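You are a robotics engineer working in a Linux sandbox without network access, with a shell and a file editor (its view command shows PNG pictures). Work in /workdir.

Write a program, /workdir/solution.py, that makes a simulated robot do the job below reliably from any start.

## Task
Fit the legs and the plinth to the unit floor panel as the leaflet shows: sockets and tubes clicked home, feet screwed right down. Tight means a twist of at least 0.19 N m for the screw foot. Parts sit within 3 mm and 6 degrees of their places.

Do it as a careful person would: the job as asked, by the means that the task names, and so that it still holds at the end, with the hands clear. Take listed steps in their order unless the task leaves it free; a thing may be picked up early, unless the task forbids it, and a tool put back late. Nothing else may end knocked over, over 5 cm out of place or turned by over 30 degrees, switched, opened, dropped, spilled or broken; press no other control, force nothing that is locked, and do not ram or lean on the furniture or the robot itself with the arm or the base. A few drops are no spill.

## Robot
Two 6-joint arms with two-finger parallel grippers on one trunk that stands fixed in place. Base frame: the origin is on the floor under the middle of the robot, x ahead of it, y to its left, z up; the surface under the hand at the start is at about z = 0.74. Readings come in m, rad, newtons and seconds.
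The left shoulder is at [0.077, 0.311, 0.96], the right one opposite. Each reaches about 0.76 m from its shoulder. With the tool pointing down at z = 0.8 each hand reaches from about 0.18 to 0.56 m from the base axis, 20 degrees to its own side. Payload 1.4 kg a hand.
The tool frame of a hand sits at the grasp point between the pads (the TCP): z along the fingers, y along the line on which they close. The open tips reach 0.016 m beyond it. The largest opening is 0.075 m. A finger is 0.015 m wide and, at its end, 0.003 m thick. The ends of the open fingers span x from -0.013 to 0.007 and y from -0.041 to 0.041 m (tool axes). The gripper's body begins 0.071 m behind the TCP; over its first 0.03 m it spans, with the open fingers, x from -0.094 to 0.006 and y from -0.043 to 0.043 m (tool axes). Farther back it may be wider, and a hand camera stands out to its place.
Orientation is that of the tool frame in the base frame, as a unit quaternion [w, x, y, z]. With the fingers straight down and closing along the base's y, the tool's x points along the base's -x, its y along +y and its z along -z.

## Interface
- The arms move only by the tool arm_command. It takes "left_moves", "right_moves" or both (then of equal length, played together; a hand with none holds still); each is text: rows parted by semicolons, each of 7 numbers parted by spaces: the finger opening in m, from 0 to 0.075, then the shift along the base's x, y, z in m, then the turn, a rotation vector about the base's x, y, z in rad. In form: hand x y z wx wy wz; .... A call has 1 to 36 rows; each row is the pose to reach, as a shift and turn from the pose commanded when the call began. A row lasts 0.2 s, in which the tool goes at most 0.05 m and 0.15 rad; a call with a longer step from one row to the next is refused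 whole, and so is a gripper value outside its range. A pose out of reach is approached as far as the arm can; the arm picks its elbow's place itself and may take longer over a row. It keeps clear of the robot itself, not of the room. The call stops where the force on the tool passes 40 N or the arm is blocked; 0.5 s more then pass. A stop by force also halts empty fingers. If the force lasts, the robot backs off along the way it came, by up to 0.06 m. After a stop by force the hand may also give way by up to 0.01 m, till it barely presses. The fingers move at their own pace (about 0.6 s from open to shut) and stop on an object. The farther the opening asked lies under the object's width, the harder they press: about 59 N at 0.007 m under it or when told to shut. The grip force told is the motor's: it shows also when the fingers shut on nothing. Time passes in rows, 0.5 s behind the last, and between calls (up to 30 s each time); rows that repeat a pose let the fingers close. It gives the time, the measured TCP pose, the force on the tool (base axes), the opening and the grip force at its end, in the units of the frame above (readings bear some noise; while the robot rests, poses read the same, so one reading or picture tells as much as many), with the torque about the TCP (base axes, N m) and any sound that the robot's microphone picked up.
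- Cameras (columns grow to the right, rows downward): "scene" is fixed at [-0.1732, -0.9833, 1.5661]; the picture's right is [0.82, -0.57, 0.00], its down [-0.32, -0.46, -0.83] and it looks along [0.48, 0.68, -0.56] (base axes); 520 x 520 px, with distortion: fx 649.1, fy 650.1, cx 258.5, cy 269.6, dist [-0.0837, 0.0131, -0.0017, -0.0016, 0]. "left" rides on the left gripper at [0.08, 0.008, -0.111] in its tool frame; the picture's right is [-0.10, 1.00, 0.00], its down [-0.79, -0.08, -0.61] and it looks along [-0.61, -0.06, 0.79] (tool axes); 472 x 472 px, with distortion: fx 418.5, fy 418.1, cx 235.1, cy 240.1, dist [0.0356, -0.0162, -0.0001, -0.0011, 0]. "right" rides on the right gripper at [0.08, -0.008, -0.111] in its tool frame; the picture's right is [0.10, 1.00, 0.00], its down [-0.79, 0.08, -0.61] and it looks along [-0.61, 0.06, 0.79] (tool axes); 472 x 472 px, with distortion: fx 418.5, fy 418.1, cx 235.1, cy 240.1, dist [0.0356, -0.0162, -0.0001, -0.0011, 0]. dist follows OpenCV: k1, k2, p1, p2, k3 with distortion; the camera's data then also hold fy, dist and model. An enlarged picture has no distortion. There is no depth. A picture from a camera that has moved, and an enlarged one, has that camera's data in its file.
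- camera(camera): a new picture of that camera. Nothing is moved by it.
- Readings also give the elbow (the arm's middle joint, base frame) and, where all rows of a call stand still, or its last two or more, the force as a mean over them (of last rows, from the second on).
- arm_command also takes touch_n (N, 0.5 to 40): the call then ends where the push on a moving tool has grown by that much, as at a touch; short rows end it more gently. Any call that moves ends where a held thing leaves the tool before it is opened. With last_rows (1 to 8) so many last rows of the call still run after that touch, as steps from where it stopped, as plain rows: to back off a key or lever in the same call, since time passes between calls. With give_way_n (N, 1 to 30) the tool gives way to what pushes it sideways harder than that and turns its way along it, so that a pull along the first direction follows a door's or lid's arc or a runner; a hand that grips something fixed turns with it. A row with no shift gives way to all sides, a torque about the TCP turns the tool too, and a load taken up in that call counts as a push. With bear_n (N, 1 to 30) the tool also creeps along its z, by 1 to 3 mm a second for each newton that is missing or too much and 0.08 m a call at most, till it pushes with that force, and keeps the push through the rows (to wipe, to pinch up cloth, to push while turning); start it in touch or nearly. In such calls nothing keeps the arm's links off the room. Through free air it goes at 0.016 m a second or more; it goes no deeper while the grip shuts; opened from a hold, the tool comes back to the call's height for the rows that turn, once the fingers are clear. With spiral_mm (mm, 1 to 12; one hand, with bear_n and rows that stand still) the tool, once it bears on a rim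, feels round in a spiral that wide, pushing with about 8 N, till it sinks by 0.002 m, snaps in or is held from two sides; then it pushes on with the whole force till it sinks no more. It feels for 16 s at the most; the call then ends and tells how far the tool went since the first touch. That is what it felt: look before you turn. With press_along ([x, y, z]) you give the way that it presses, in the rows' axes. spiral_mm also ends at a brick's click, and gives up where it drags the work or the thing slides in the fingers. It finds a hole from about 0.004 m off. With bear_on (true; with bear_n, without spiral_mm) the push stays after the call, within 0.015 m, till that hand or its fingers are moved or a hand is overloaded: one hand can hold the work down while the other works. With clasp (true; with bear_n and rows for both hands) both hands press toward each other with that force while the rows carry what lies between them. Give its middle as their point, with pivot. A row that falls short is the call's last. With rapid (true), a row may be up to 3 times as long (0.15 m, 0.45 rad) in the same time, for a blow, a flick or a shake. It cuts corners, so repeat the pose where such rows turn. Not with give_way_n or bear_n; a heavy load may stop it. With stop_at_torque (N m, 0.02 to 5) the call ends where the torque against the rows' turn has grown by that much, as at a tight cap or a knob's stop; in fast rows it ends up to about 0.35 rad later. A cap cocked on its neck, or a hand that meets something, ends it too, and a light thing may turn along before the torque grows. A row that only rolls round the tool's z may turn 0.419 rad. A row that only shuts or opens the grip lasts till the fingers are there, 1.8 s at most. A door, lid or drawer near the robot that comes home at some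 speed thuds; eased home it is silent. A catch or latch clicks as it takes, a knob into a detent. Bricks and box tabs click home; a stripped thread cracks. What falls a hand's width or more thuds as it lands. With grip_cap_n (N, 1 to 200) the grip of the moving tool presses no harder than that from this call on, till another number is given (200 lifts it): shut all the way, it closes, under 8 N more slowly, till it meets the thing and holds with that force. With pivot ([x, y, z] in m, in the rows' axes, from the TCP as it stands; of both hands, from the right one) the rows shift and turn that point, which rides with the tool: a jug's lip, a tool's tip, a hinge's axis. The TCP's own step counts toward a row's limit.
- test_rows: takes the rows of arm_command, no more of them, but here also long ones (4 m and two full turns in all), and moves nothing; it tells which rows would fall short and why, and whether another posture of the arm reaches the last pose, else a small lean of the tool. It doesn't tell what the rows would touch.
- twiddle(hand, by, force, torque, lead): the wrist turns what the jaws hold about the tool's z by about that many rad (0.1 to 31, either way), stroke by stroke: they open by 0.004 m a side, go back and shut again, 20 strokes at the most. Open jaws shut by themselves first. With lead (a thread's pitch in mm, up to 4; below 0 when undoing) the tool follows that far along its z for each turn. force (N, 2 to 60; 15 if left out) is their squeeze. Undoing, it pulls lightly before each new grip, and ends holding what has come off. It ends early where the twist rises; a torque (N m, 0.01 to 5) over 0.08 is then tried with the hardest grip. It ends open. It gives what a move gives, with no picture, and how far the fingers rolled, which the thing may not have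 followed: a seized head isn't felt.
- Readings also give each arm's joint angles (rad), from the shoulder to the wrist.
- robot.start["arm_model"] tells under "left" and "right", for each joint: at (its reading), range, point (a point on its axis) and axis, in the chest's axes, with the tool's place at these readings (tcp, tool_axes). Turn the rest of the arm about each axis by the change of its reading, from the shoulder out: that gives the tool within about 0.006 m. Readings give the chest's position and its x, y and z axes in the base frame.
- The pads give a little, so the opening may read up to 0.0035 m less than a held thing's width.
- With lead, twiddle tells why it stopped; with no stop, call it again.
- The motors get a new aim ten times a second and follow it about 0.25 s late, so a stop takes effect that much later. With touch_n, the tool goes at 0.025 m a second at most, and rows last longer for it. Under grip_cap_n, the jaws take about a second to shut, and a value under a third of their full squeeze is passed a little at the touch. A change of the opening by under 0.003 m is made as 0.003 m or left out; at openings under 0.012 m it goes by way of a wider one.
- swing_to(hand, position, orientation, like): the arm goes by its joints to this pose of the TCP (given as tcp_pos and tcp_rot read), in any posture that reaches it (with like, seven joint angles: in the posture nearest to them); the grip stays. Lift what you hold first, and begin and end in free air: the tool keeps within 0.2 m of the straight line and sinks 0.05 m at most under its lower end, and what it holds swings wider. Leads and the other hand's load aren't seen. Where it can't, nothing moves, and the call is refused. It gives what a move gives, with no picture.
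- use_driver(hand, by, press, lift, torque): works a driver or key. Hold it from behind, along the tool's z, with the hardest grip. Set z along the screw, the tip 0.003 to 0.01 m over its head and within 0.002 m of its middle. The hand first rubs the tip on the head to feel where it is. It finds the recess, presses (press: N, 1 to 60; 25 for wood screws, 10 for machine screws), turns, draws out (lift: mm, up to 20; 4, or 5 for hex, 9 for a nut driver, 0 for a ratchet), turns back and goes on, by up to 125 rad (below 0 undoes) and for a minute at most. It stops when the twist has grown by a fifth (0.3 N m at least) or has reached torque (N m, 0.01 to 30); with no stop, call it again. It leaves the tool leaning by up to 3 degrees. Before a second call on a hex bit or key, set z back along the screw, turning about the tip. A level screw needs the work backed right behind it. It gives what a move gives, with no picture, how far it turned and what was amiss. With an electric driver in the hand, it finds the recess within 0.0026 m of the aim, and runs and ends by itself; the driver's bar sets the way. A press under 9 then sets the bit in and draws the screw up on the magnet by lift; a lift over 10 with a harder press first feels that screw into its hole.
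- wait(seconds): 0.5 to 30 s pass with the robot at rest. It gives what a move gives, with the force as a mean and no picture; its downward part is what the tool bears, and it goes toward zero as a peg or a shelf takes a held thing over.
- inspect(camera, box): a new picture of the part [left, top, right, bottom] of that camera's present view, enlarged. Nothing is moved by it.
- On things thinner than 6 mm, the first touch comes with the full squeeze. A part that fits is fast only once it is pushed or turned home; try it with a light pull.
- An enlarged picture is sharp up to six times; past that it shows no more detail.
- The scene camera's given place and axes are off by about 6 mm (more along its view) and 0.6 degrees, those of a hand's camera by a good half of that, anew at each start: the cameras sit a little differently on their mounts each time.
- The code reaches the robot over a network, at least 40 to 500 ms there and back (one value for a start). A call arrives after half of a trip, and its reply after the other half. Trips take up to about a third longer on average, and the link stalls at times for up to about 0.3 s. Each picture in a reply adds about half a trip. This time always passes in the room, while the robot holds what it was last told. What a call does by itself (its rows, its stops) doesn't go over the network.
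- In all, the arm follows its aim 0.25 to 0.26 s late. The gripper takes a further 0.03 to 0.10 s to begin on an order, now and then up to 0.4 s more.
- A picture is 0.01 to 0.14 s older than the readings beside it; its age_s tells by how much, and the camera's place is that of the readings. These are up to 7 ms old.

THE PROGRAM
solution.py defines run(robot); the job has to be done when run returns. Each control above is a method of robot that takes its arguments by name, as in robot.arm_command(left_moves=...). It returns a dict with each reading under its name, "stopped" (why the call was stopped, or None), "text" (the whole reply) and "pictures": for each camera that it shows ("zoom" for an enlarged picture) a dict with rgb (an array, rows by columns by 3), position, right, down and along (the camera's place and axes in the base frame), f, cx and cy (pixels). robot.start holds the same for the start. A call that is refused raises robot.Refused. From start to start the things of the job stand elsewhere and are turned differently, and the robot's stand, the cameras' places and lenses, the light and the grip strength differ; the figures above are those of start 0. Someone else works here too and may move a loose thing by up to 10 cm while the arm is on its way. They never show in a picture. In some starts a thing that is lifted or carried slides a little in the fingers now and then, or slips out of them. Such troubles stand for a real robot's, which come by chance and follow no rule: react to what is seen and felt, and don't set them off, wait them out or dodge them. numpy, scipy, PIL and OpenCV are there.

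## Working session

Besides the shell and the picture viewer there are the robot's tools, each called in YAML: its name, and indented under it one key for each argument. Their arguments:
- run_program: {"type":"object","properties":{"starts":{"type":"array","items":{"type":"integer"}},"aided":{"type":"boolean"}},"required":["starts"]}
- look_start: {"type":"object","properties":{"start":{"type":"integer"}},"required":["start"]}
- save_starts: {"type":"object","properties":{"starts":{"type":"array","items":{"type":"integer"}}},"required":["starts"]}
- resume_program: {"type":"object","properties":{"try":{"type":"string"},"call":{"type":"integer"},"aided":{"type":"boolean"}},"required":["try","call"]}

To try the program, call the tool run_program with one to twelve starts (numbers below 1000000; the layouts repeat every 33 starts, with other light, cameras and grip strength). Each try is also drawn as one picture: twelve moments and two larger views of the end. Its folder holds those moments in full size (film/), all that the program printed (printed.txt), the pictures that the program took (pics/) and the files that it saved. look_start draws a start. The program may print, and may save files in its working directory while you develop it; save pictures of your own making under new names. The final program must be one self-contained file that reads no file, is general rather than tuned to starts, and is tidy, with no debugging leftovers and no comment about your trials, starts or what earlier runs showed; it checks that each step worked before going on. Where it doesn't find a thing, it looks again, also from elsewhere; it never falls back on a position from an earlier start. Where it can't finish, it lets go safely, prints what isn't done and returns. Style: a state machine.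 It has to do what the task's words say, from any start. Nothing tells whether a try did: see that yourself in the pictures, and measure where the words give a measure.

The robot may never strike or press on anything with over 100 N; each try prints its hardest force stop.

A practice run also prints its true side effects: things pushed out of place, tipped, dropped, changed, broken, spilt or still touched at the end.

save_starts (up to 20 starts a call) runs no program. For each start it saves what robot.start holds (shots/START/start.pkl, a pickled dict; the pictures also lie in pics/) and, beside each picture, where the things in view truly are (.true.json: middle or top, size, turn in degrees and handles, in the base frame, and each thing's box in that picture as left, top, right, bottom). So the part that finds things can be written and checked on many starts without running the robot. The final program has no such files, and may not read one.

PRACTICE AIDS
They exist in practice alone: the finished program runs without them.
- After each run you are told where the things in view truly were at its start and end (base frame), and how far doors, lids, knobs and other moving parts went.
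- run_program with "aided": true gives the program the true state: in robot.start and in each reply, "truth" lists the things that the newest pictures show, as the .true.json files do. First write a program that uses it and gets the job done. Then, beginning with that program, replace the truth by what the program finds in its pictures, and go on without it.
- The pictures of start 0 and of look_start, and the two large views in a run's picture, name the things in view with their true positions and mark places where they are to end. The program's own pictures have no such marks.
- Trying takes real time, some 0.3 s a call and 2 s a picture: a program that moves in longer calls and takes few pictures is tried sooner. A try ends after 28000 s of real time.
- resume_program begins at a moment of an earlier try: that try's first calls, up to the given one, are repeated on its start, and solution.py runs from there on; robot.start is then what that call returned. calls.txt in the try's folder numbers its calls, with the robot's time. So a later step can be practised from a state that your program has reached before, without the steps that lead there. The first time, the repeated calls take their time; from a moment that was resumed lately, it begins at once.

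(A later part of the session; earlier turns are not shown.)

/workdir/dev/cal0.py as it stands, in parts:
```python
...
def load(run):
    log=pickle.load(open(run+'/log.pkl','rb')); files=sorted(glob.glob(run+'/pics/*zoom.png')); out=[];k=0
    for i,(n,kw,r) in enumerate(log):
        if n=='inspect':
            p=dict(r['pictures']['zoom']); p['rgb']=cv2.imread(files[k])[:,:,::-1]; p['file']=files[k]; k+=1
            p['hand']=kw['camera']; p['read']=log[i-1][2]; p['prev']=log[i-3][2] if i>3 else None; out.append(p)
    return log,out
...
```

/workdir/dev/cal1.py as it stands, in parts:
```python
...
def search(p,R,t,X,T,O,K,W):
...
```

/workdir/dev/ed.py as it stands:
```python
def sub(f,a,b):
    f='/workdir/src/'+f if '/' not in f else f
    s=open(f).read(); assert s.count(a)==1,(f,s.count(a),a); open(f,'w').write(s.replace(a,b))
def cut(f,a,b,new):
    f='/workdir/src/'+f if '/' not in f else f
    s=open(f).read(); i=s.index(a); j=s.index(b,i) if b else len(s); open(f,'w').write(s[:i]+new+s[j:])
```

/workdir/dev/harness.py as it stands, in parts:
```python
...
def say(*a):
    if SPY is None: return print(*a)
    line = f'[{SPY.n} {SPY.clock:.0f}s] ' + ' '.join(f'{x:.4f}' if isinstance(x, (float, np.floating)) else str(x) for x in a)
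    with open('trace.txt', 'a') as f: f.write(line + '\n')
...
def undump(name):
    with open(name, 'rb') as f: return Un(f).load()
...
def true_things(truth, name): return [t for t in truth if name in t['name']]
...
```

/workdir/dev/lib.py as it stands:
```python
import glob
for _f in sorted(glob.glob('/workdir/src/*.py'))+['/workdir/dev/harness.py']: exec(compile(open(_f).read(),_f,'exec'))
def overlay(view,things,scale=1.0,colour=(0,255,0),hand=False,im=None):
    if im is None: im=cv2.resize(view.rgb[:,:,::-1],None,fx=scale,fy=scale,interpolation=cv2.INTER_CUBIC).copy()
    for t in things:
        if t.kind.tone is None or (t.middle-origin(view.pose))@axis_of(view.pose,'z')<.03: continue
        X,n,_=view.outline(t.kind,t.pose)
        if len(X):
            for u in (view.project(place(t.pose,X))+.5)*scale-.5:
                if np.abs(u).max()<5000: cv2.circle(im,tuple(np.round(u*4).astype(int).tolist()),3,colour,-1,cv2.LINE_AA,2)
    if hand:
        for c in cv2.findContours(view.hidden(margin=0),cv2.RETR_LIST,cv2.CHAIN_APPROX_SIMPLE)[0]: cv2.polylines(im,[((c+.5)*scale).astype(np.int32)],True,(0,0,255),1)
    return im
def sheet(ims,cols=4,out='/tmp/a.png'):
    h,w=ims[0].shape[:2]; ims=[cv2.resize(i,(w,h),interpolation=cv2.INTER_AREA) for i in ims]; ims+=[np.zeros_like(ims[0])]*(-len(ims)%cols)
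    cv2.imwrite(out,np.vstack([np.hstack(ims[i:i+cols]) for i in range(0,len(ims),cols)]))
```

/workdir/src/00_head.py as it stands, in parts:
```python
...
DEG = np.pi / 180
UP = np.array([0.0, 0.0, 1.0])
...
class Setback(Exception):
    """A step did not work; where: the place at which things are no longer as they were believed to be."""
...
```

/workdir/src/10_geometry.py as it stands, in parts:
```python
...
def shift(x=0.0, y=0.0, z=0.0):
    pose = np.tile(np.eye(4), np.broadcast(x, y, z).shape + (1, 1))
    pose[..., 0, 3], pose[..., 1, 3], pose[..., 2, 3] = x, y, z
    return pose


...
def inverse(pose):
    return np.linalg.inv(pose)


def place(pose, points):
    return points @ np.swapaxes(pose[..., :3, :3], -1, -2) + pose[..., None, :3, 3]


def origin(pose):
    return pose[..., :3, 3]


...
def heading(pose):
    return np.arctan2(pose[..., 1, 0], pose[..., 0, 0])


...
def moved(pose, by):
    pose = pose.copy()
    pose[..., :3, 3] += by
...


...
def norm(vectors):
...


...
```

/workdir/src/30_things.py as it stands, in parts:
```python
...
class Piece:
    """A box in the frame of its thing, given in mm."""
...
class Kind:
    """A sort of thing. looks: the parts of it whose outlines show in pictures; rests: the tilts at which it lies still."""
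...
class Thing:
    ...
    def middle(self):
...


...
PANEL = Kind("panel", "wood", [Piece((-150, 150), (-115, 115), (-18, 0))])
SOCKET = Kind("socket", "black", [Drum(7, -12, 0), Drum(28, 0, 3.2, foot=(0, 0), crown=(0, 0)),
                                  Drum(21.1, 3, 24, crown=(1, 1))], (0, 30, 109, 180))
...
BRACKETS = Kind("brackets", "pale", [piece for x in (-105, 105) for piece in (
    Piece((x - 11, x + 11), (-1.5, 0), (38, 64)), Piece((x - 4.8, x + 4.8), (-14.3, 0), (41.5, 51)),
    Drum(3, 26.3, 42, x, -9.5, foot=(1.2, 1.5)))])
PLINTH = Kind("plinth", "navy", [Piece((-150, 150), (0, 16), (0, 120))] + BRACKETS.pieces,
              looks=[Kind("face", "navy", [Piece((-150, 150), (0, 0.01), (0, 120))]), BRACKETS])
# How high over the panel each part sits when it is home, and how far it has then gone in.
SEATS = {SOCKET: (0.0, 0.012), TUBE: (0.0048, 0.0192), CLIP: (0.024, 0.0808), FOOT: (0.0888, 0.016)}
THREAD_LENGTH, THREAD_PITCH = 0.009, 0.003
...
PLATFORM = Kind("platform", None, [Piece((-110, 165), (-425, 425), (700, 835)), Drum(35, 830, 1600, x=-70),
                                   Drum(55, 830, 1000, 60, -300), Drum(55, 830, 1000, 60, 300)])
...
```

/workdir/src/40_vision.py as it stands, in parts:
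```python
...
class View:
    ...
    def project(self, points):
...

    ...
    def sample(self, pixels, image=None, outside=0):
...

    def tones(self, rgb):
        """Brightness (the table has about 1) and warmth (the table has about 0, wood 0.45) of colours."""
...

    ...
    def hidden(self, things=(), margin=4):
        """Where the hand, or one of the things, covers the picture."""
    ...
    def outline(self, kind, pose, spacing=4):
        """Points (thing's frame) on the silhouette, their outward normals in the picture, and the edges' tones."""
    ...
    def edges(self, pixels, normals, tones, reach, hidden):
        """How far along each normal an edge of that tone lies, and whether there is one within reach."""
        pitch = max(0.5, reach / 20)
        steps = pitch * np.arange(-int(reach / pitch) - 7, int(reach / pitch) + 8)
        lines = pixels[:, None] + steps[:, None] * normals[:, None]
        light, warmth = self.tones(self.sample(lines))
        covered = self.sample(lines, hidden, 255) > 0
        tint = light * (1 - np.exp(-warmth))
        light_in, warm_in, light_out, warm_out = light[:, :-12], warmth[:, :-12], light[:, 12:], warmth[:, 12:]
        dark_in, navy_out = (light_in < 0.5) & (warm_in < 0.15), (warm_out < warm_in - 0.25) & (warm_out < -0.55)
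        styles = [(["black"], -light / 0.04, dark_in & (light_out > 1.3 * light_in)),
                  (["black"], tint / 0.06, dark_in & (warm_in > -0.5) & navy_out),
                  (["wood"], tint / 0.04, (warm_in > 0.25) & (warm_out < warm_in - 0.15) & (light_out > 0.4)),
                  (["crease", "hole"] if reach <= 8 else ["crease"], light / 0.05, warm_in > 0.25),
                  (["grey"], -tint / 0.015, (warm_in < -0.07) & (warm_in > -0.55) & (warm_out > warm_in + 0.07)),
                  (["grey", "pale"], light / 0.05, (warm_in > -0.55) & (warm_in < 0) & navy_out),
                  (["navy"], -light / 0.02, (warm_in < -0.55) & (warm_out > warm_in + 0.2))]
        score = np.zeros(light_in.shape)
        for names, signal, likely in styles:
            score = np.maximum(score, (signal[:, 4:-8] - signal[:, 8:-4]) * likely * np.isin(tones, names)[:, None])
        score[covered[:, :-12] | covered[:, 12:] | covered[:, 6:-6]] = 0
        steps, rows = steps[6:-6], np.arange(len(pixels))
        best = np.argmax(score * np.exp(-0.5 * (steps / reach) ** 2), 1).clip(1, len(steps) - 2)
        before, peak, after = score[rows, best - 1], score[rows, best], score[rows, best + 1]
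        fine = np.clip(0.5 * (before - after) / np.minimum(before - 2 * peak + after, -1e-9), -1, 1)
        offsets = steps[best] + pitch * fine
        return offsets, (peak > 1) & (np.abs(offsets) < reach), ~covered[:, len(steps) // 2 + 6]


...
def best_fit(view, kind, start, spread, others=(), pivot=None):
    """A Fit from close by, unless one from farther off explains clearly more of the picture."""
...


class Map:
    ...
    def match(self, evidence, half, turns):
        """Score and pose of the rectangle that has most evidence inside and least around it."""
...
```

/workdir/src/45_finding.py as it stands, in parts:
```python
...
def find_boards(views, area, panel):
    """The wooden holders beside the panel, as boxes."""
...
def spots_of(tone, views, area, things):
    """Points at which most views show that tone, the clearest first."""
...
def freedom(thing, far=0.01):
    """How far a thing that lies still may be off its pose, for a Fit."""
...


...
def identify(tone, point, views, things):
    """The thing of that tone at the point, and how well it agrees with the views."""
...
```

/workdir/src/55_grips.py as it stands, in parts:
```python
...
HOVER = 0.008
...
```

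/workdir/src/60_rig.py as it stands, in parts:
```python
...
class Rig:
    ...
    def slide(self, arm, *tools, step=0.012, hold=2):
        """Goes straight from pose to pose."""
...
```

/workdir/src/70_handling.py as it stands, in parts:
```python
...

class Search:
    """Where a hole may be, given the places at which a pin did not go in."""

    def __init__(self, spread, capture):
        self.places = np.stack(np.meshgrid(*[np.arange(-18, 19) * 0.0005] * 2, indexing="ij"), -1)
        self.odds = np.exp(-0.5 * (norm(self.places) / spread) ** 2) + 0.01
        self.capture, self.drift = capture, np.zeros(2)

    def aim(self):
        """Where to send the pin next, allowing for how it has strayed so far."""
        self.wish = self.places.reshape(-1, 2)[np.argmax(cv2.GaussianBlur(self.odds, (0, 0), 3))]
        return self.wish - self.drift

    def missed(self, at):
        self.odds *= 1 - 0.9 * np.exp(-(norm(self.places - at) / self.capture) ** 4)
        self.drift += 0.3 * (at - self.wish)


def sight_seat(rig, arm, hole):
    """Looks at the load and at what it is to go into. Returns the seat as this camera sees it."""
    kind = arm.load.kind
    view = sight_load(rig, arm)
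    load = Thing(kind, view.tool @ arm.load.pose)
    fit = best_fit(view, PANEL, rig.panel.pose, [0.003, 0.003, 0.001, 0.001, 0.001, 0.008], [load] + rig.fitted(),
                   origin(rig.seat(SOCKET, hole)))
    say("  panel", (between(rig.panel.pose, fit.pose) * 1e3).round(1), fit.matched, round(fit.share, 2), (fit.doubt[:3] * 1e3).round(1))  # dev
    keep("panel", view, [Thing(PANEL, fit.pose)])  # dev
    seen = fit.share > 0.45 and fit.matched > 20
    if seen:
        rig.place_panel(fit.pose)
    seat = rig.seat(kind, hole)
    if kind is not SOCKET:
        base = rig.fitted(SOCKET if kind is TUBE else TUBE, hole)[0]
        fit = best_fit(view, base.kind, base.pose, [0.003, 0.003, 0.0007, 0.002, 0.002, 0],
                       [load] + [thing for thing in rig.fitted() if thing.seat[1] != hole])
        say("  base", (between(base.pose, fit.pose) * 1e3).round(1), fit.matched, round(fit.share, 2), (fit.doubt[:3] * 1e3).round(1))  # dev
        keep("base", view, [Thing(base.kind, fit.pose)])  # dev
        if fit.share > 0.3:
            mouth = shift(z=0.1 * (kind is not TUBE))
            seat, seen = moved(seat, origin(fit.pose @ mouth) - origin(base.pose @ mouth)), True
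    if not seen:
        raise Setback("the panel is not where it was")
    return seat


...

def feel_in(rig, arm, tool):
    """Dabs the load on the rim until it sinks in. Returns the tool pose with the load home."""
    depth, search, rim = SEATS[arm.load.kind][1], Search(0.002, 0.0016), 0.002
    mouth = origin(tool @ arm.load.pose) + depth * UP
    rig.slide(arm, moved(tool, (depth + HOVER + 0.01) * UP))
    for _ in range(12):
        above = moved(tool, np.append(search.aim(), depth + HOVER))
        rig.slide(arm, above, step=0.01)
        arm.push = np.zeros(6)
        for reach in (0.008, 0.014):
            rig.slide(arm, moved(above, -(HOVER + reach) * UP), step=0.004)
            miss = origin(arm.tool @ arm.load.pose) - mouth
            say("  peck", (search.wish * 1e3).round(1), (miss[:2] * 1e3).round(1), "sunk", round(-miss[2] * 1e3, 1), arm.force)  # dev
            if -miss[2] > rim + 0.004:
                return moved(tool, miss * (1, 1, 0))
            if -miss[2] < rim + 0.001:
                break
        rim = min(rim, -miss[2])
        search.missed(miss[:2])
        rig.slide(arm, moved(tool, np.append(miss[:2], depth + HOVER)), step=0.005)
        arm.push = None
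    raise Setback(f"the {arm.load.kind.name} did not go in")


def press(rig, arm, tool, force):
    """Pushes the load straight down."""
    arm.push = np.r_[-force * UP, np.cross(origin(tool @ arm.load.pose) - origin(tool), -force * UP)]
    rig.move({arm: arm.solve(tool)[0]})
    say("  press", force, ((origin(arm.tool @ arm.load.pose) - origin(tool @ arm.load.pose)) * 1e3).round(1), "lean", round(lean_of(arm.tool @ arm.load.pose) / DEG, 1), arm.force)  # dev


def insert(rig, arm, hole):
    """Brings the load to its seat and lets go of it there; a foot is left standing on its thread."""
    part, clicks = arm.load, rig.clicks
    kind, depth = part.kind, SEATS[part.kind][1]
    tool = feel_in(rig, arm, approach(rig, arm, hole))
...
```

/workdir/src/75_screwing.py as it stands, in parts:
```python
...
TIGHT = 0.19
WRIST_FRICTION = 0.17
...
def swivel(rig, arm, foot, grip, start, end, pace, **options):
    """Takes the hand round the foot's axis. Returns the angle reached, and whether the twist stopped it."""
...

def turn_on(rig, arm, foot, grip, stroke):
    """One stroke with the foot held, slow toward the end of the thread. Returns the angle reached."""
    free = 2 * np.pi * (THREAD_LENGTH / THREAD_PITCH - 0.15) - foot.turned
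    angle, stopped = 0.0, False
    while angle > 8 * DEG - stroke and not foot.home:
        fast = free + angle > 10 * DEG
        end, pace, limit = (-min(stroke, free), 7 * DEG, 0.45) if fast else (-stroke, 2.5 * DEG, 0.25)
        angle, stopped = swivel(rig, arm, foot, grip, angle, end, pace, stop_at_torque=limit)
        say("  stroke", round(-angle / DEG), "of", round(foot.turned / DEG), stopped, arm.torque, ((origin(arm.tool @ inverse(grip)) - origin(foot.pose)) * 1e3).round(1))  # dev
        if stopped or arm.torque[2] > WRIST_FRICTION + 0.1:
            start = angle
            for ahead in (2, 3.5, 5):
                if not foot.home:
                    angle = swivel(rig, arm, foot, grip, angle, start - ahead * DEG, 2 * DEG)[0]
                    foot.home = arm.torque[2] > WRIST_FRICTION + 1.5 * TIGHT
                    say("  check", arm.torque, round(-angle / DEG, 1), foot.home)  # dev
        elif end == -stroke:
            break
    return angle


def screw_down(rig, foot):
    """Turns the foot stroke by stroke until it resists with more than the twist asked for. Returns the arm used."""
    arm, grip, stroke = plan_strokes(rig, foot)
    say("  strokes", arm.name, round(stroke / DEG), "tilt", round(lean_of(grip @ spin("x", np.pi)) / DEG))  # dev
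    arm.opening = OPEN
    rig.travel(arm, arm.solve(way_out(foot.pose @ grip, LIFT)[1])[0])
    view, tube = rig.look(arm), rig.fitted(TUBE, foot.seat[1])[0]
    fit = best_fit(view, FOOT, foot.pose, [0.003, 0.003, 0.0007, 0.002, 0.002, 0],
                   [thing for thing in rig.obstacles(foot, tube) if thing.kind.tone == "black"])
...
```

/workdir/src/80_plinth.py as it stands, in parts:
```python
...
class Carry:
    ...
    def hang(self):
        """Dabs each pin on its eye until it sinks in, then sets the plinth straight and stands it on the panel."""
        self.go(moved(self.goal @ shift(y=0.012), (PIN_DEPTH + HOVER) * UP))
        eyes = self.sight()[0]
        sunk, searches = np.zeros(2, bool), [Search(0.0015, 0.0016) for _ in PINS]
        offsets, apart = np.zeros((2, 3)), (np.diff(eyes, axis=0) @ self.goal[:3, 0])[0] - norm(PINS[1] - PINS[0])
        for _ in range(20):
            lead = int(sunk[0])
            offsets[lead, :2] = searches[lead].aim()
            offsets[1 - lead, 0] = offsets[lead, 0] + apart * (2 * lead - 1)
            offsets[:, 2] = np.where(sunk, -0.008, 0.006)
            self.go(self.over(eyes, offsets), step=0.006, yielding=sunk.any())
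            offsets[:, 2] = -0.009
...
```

View /tmp/a.png

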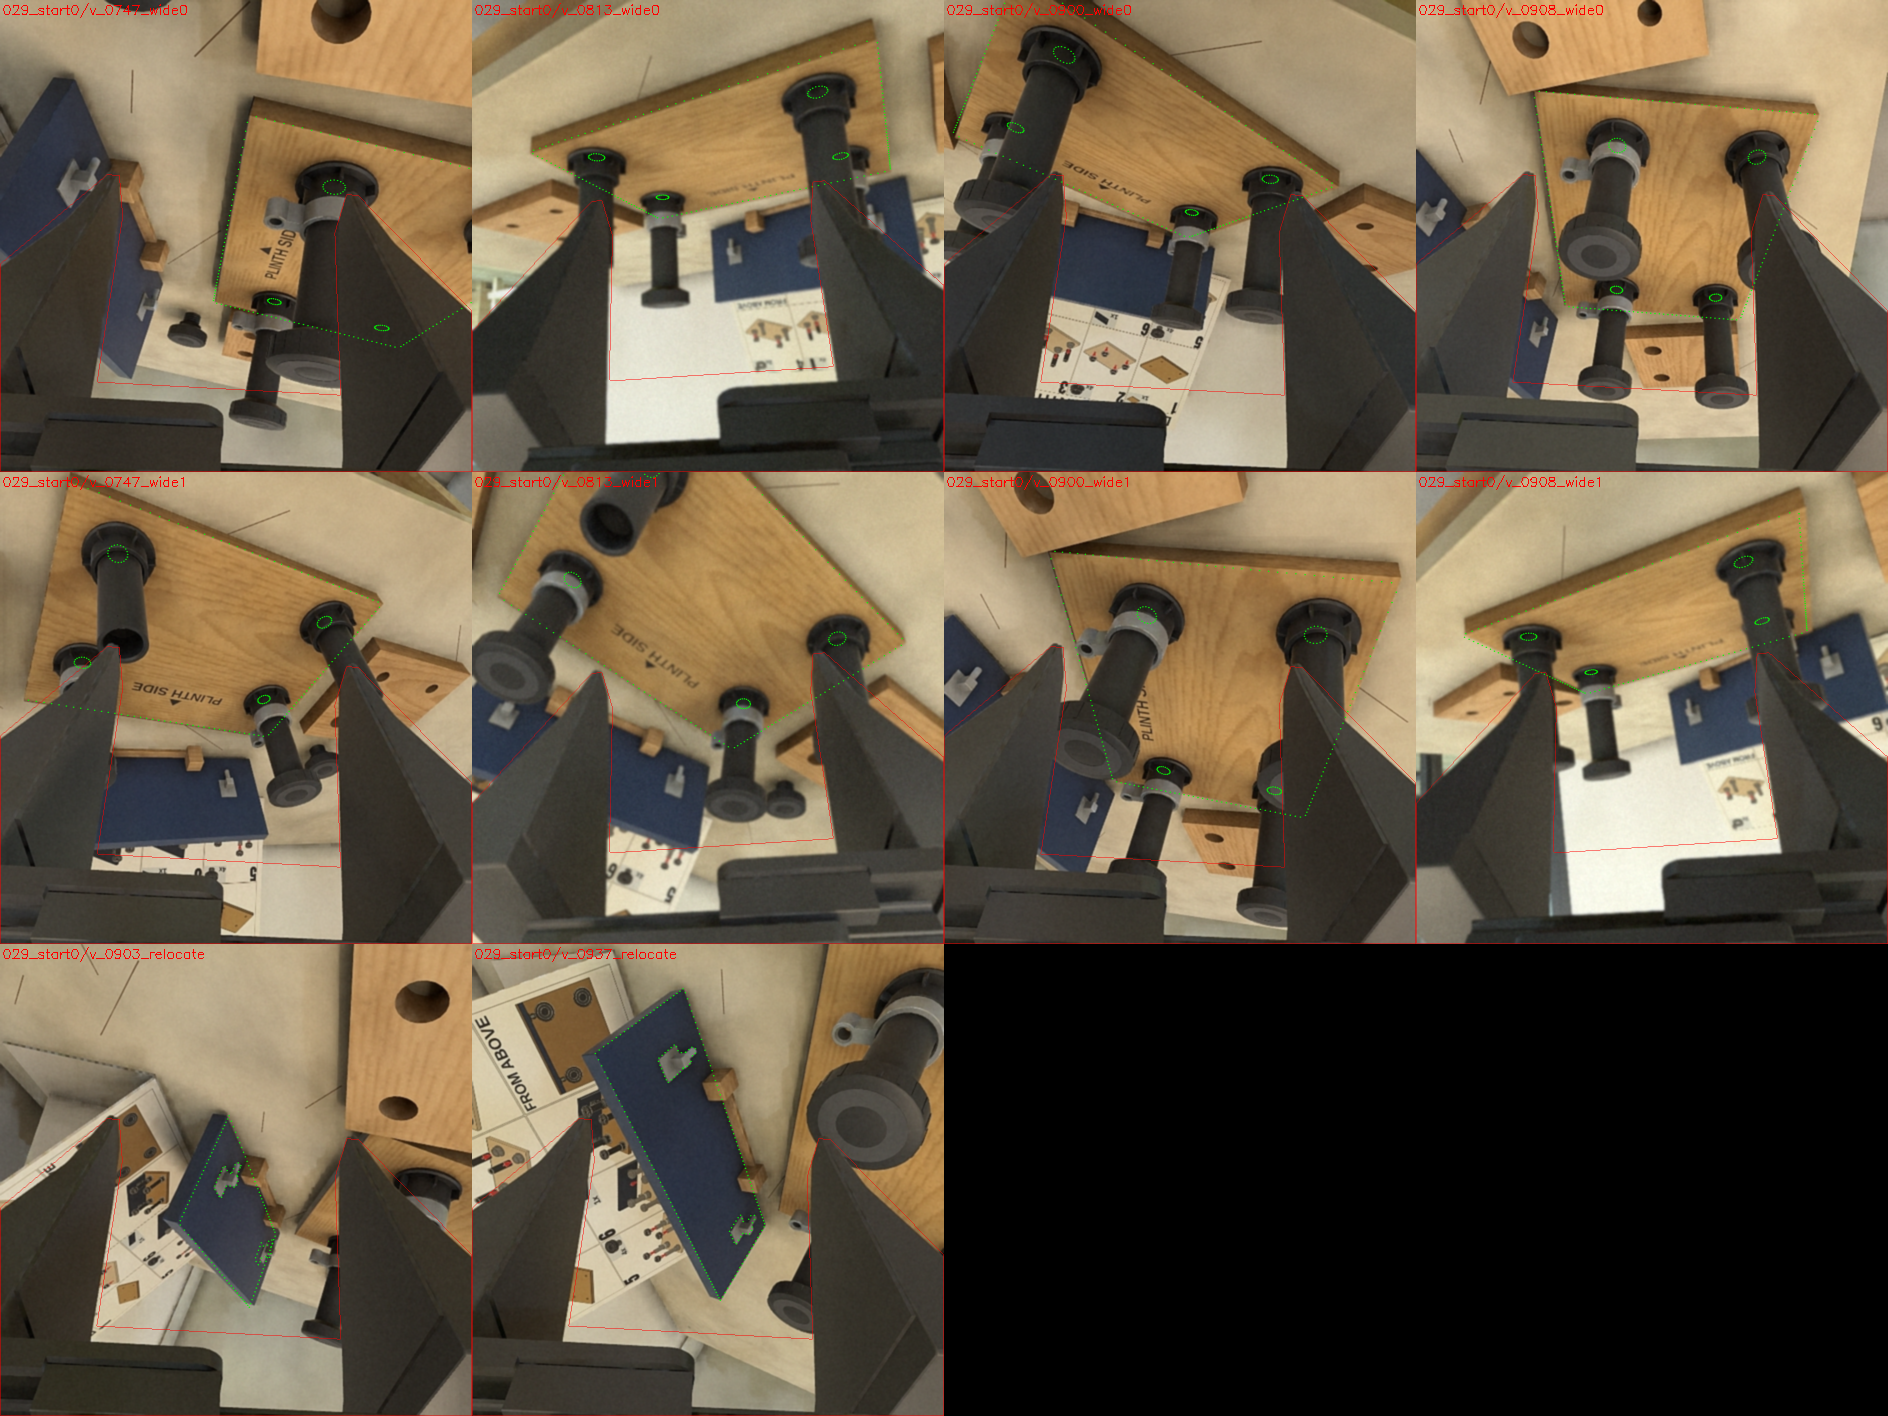

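```bash
cd /workdir && cat > dev/pk.py <<'E'
# peck statistics: where the load went in, along/across the camera's ray, against the rim height that was felt
exec(open('/workdir/dev/lib.py').read())
import re
for d in sys.argv[1:]:
  for run in sorted(glob.glob(f'/workdir/runs/{d}*')):
    lines=open(run+'/trace.txt').read().split('\n'); cur=None; out=[]
    for l in lines:
        m=re.match(r'\[(\d+) \S+\]\s+panel ',l)
        if m: cur=dict(n=int(m[1]),p=[]); out.append(cur)
        m=re.search(r'peck \[(.*?)\] \[(.*?)\] sunk (\S+)',l)
        if m and cur: cur['p'].append([*map(float,m[2].split()),float(m[3])])
    for c in out:
        f=f"{run}/v_{c['n']:04d}_hand.pkl"
        if not c['p'] or not os.path.exists(f): continue
        v,(load,)=undump(f); p=np.array(c['p']); ray=origin(load.pose)-(0.012 if load.kind is SOCKET else 0)*UP-0.025*UP-origin(v.pose)
        h=ray[:2]/norm(ray[:2]); k=norm(ray[:2])/-ray[2]; t=np.array([-h[1],h[0]])
        rims=p[:-1,2]; rim=np.min(rims) if len(rims) else np.nan
        print(run[-10:],c['n'],f"{load.kind.name:6s} n{len(p):2d} k{k:.1f} rim {-rim:5.1f} first {-p[0,2]:5.1f} in: along {p[-1,:2]@h:5.1f} (pred {k*rim:5.1f}) across {p[-1,:2]@t:5.1f}")
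E
python3 dev/pk.py 022 025 027 029
```

```text
022_start0 126 socket n12 k0.7 rim   0.8 first   0.2 in: along   1.5 (pred  -0.6) across  -2.2
022_start0 183 socket n13 k0.7 rim   0.1 first  -1.3 in: along   1.2 (pred  -0.1) across  -0.0
022_start0 242 socket n 2 k0.6 rim  -1.3 first  -1.3 in: along   0.3 (pred   0.7) across  -1.1
022_start0 266 socket n 3 k0.5 rim   0.0 first   0.0 in: along   0.4 (pred  -0.0) across   1.5
022_start0 310 tube   n12 k0.8 rim   0.2 first   0.0 in: along   0.8 (pred  -0.2) across  -3.7
022_start0 378 tube   n 2 k0.7 rim  -2.5 first  -2.5 in: along  -0.4 (pred   1.8) across  -1.0
022_start0 416 tube   n 2 k0.4 rim  -0.3 first  -0.3 in: along   2.9 (pred   0.1) across  -2.9
022_start0 453 tube   n 3 k0.4 rim   0.5 first  -0.0 in: along   0.8 (pred  -0.2) across   2.8
022_start0 481 clip   n10 k1.1 rim   2.2 first   2.2 in: along  -2.1 (pred  -2.5) across  -1.8
022_start0 526 clip   n 3 k0.2 rim   1.5 first  -5.1 in: along  -0.1 (pred  -0.2) across  -1.7
025_start0 549 foot   n 2 k1.0 rim  -1.2 first  -1.2 in: along   1.1 (pred   1.2) across  -3.0
027_start0 549 foot   n 4 k1.0 rim  -1.6 first  -1.6 in: along   0.9 (pred   1.5) across  -1.2
027_start0 660 foot   n 4 k0.8 rim   2.8 first   2.8 in: along  -3.0 (pred  -2.3) across   3.4
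029_start0 759 foot   n 2 k0.9 rim   2.8 first   2.8 in: along  -5.7 (pred  -2.5) across   1.3
029_start0 824 foot   n12 k1.1 rim   3.4 first   3.4 in: along  -4.9 (pred  -3.7) across  -2.4
```

```bash
cd /workdir && cat > /tmp/t.py <<'E'
exec(open('/workdir/dev/lib.py').read())
ims=[]
for f in ('0903','0937'):
    v,(t,)=undump(f'runs/029_start0/v_{f}_relocate.pkl')
    for name,p in dict(face=(0,0,.09),face2=(.13,0,.09),top=(0.1,.008,.12),top2=(-0.1,.008,.12),end=(.15,.008,.06),br=(.113,-.0015,.058)).items():
        c=v.sample(v.project(place(t.pose,np.array([p])))[None])[0,0]; print(f,name,c,np.round(v.tones(c),2))
    for kind in PLINTH.looks:
        X,n,tn=v.outline(kind,t.pose); o,fd,vis=v.edges(v.project(place(t.pose,X)),n,tn,8,v.hidden()); print(kind.name,len(X),fd.sum(),vis.sum(),np.round(o[fd][::4],1))
    c=v.project(t.middle[None])[0].astype(int); ims.append(overlay(v,[t],4)[max(c[1]*4-560,0):,max(c[0]*4-400,0):][:1100,:800])
sheet(ims,2)
E
python3 /tmp/t.py
```

```text
0903 face [61 63 73] [ 0.34 -0.48]
0903 face2 [47 52 66] [ 0.28 -0.63]
0903 top [109 109 109] [ 0.61 -0.31]
0903 top2 [146 142 118] [ 0.8 -0.1]
0903 end [44 47 55] [ 0.25 -0.52]
0903 br [119 113 103] [ 0.64 -0.17]
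face 108 11 108 [-1.  -1.   0.2]
brackets 47 11 47 [0.5 0.2 1.6]
0937 face [43 49 64] [ 0.24 -0.69]
0937 face2 [42 49 63] [ 0.24 -0.69]
0937 top [66 73 79] [ 0.37 -0.48]
0937 top2 [69 76 83] [ 0.38 -0.49]
0937 end [86 84 80] [ 0.45 -0.24]
0937 br [117 113 104] [ 0.61 -0.2 ]
face 160 60 160 [-2.   0.1  0.5 -0.2 -0.3  0.  -0.   0.   0.2  0.1  0.1 -0.   0.2  0.  -0.2]
brackets 56 27 56 [ 0.1 -1.8  0.7  0.4 -0.4 -1.2 -1. ]
```

View /tmp/a.png

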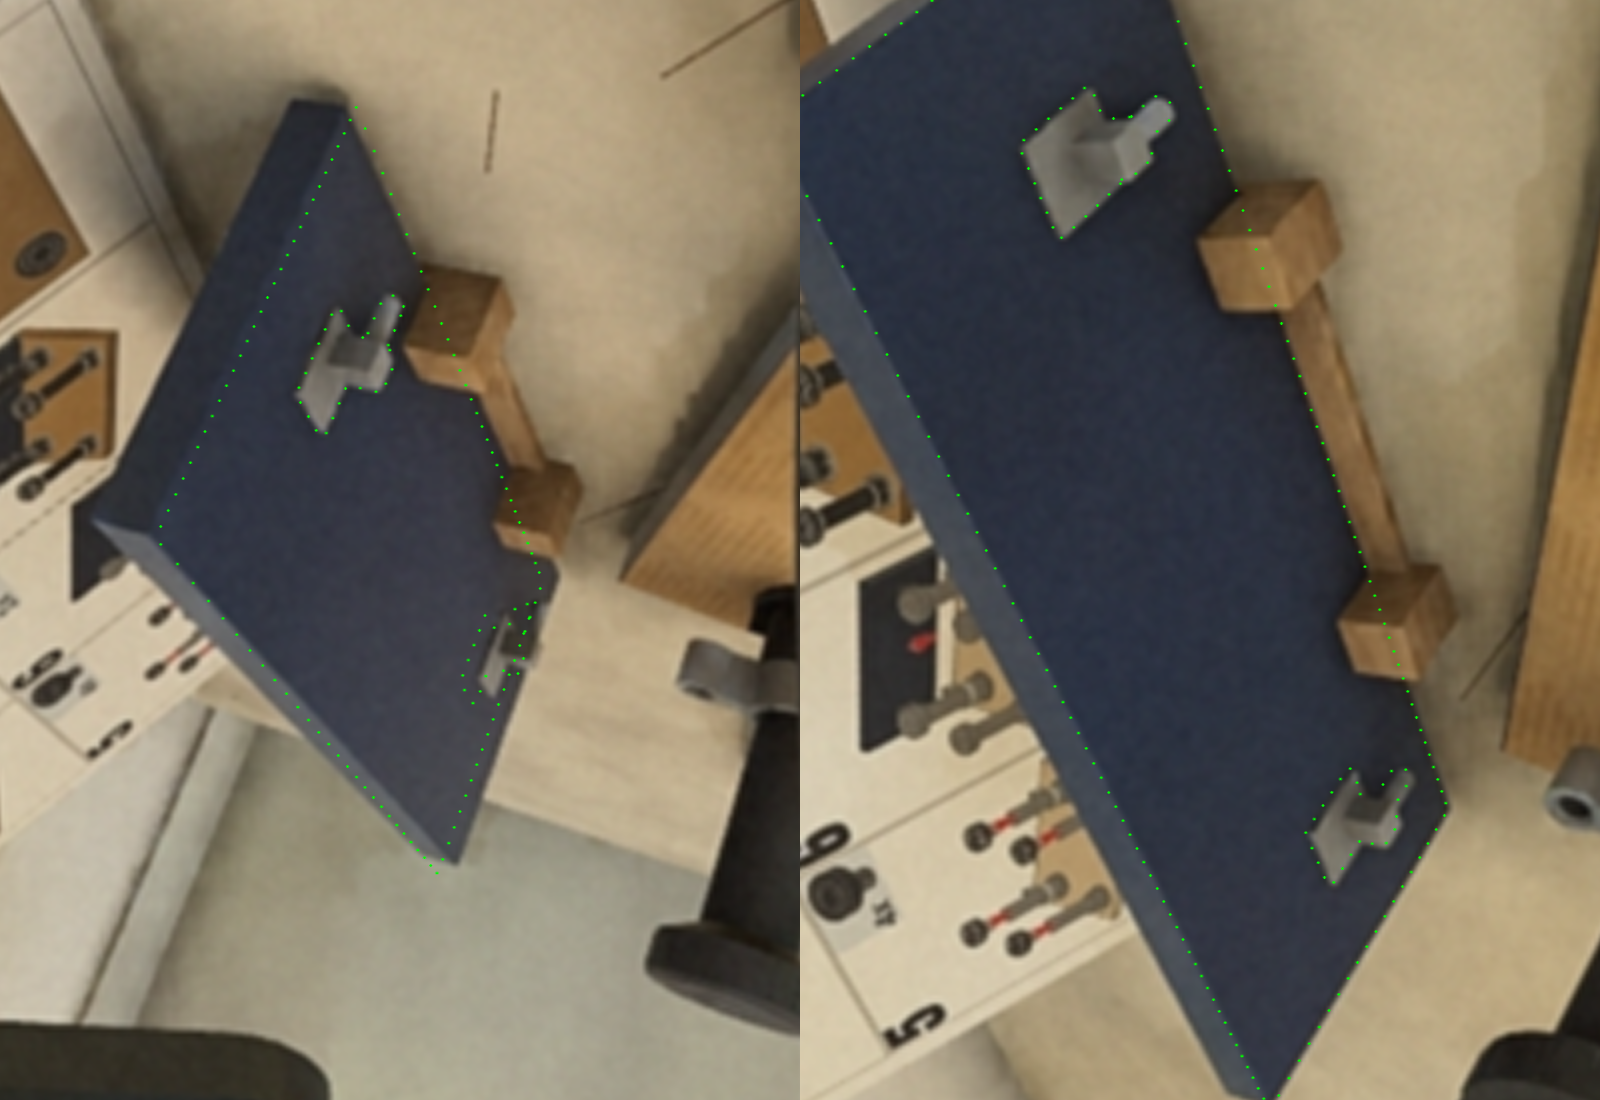

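```bash
cd /workdir && cat > /tmp/e.py <<'E'
exec(open('/workdir/dev/ed.py').read())
sub('30_things.py','''PLINTH = Kind("plinth", "navy", [Piece((-150, 150), (0, 16), (0, 120))] + BRACKETS.pieces,
              looks=[Kind("face", "navy", [Piece((-150, 150), (0, 0.01), (0, 120))]), BRACKETS])
''','''BOARD = Kind("board", "navy", [Piece((-150, 150), (0, 16), (0, 120))])
PLINTH = Kind("plinth", "navy", BOARD.pieces + BRACKETS.pieces, looks=[BOARD, BRACKETS])
''')
sub('40_vision.py','(warm_out < warm_in - 0.25) & (warm_out < -0.55)','(warm_out < warm_in - 0.2) & (warm_out < -0.4)')
sub('40_vision.py','''(["grey", "pale"], light / 0.05, (warm_in > -0.55) & (warm_in < 0) & navy_out),
                  (["navy"], -light / 0.02, (warm_in < -0.55) & (warm_out > warm_in + 0.2))]''','''(["grey", "pale"], light / 0.04, (warm_in < 0) & (warm_out < warm_in - 0.08) & (warm_out < -0.3)),
                  (["navy"], -light / 0.05, (warm_in < -0.2) & (warm_out > np.maximum(warm_in + 0.12, -0.35)))]''')
cut('70_handling.py','class Search','def sight_seat','''class Search:
    """Where a hole may be, given where it is expected (centre) and the places at which a pin did not go in."""

    def __init__(self, spread=0.0022, capture=0.0016):
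        self.places = np.stack(np.meshgrid(*[np.arange(-22, 23) * 0.0005] * 2, indexing="ij"), -1)
        self.spared = np.ones(self.places.shape[:2])
        self.spread, self.capture = spread, capture
        self.centre = self.drift = self.wish = np.zeros(2)

    def aim(self):
        """Where to send the pin next, allowing for how it has strayed so far."""
        odds = self.spared * (np.exp(-0.5 * (norm(self.places - self.centre) / self.spread) ** 2) + 0.01)
        self.wish = self.places.reshape(-1, 2)[np.argmax(cv2.GaussianBlur(odds, (0, 0), 3))]
        return self.wish - self.drift

    def missed(self, at):
        self.spared *= 1 - 0.9 * np.exp(-(norm(self.places - at) / self.capture) ** 4)
        self.drift = self.drift + 0.3 * (at - self.wish)


''')
cut('70_handling.py','def feel_in','def press','''def feel_in(rig, arm, tool):
    """Dabs the load on the rim until it sinks in. Returns the tool pose with the load home.

    A rim that is felt higher than it was seen lies nearer along the camera's line of sight. A load that sinks only a
    little has slid down the rim toward the hole.
    """
    depth, search, rims = SEATS[arm.load.kind][1], Search(), [-0.002]
    mouth = origin(tool @ arm.load.pose) + depth * UP
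    sight = origin(arm.tool @ arm.mount) - mouth
    rig.slide(arm, moved(tool, (depth + HOVER + 0.01) * UP))
    for _ in range(12):
        aim = search.aim()
        rig.slide(arm, moved(tool, np.append(aim, depth + HOVER + max(*rims, 0))), step=0.01)
        arm.push = np.zeros(6)
        for reach in (0.007, 0.01, 0.012):
            rig.slide(arm, moved(tool, np.append(aim, depth + max(rims) - reach)), step=0.004)
            miss = origin(arm.tool @ arm.load.pose) - mouth
            say("  peck", (search.wish * 1e3).round(1), (miss[:2] * 1e3).round(1), "sunk", round(-miss[2] * 1e3, 1), arm.force)  # dev
            if miss[2] < max(rims) - 0.0045:
                return moved(tool, miss * (1, 1, 0))
            if miss[2] > max(rims) - 0.0015:
                break
            aim = miss[:2] + 0.0012 * (miss[:2] - aim) / (norm(miss[:2] - aim) + 0.0005)
        if miss[2] > max(rims) - 0.0015:
            rims.append(miss[2])
            search.centre = np.clip(np.median(rims[1:]), -0.005, 0.005) * sight[:2] / sight[2]
            search.missed(miss[:2])
        else:
            search.centre = aim
        rig.slide(arm, moved(tool, np.append(miss[:2], depth + HOVER + max(*rims, 0))), step=0.005)
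        arm.push = None
    raise Setback(f"the {arm.load.kind.name} did not go in")


''')
sub('80_plinth.py','Search(0.0015, 0.0016)','Search(0.0015)')
cut('75_screwing.py','def turn_on','def screw_down','''def try_twist(rig, arm, foot, grip, start):
    """Leans on the foot by small turns, for as long as it offers resistance. Returns the angle reached."""
    angle = start
    for ahead in np.arange(2, 20, 1.5):
        angle = swivel(rig, arm, foot, grip, angle, start - ahead * DEG, 2 * DEG)[0]
        foot.home = arm.torque[2] > WRIST_FRICTION + 1.5 * TIGHT
        say("  check", arm.torque, round(-angle / DEG, 1), foot.home)  # dev
        if foot.home or ahead > 3 and arm.torque[2] < WRIST_FRICTION + 0.02:
            break
    return angle


def turn_on(rig, arm, foot, grip, stroke):
    """One stroke with the foot held, slow toward the end of the thread. Returns the angle reached."""
    free, angle = 2 * np.pi * (THREAD_LENGTH / THREAD_PITCH - 0.12) - foot.turned, 0.0
    while angle > 10 * DEG - stroke and not foot.home:
        fast = free + angle > 10 * DEG
        end, pace, limit = (min(stroke, free), 7 * DEG, 0.5) if fast else (min(stroke, 12 * DEG - angle), 2.5 * DEG, 0.25)
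        before, (angle, stopped) = angle, swivel(rig, arm, foot, grip, angle, -end, pace, stop_at_torque=limit)
        say("  stroke", round(-angle / DEG), "of", round(foot.turned / DEG), stopped, arm.torque, ((origin(arm.tool @ inverse(grip)) - origin(foot.pose)) * 1e3).round(1))  # dev
        if stopped or arm.torque[2] > WRIST_FRICTION + 0.05:
            angle = try_twist(rig, arm, foot, grip, angle)
        if angle > before - DEG:
            break
    return angle


''')
E
python3 /tmp/e.py; cat > /tmp/t.py <<'E'
exec(open('/workdir/dev/lib.py').read())
ims=[]
for f in ('0903','0937'):
    v,(t,)=undump(f'runs/029_start0/v_{f}_relocate.pkl')
    fit=best_fit(v,PLINTH,t.pose,freedom(t,0.004)); print(fit.matched,fit.share,origin(fit.pose),heading(fit.pose)/DEG); t.pose=fit.pose
    c=v.project(t.middle[None])[0].astype(int); ims.append(overlay(v,[t],2)[max(c[1]*2-280,0):,max(c[0]*2-200,0):][:550,:400])
sheet(ims,2)
for s in (0,4,7,11,12,15,19):
    rig,panel,truth,n=undump(f'runs/020_start{s}/cal.pkl'); known=[Thing(PLATFORM,shift()),Thing(PANEL,panel)]
    area=(origin(panel)[:2]+(0.07,0),(0.27,0.64)); known+=find_boards(rig.views,area,panel)
    pt=spots_of('navy',rig.views,area,known)[0]; q,t=identify('navy',pt,rig.views,known); tp=true_things(truth,'navy')
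    print(s,round(q,2),t and (t.middle.round(3),round(heading(t.pose)/DEG)),[(t['centre'],t['yaw']) for t in tp])
E
python3 /tmp/t.py
```

```text
112 0.6871165644171779 [ 0.7022 -0.0169  0.7407] -85.59945187214386
189 0.8790697674418605 [ 0.7066 -0.0209  0.7438] -85.88776768225993
0 0.79 (array([ 0.708, -0.015,  0.802]), -85) [([0.702, -0.009, 0.805], -85.0)]
4 0.79 (array([0.67 , 0.023, 0.804]), -90) [([0.664, 0.025, 0.805], -90.0)]
7 0.82 (array([ 0.63 , -0.027,  0.804]), -96) [([0.641, -0.009, 0.805], -95.0)]
11 0.85 (array([ 0.652, -0.171,  0.803]), -90) [([0.646, -0.17, 0.805], -90.0)]
12 0.69 (array([ 0.677, -0.092,  0.805]), -90) [([0.672, -0.074, 0.805], -89.0)]
15 0.92 (array([ 0.771, -0.09 ,  0.798]), -86) [([0.758, -0.09, 0.8], -86.0)]
19 0.85 (array([ 0.717, -0.037,  0.805]), -86) [([0.711, -0.035, 0.805], -85.0)]
```

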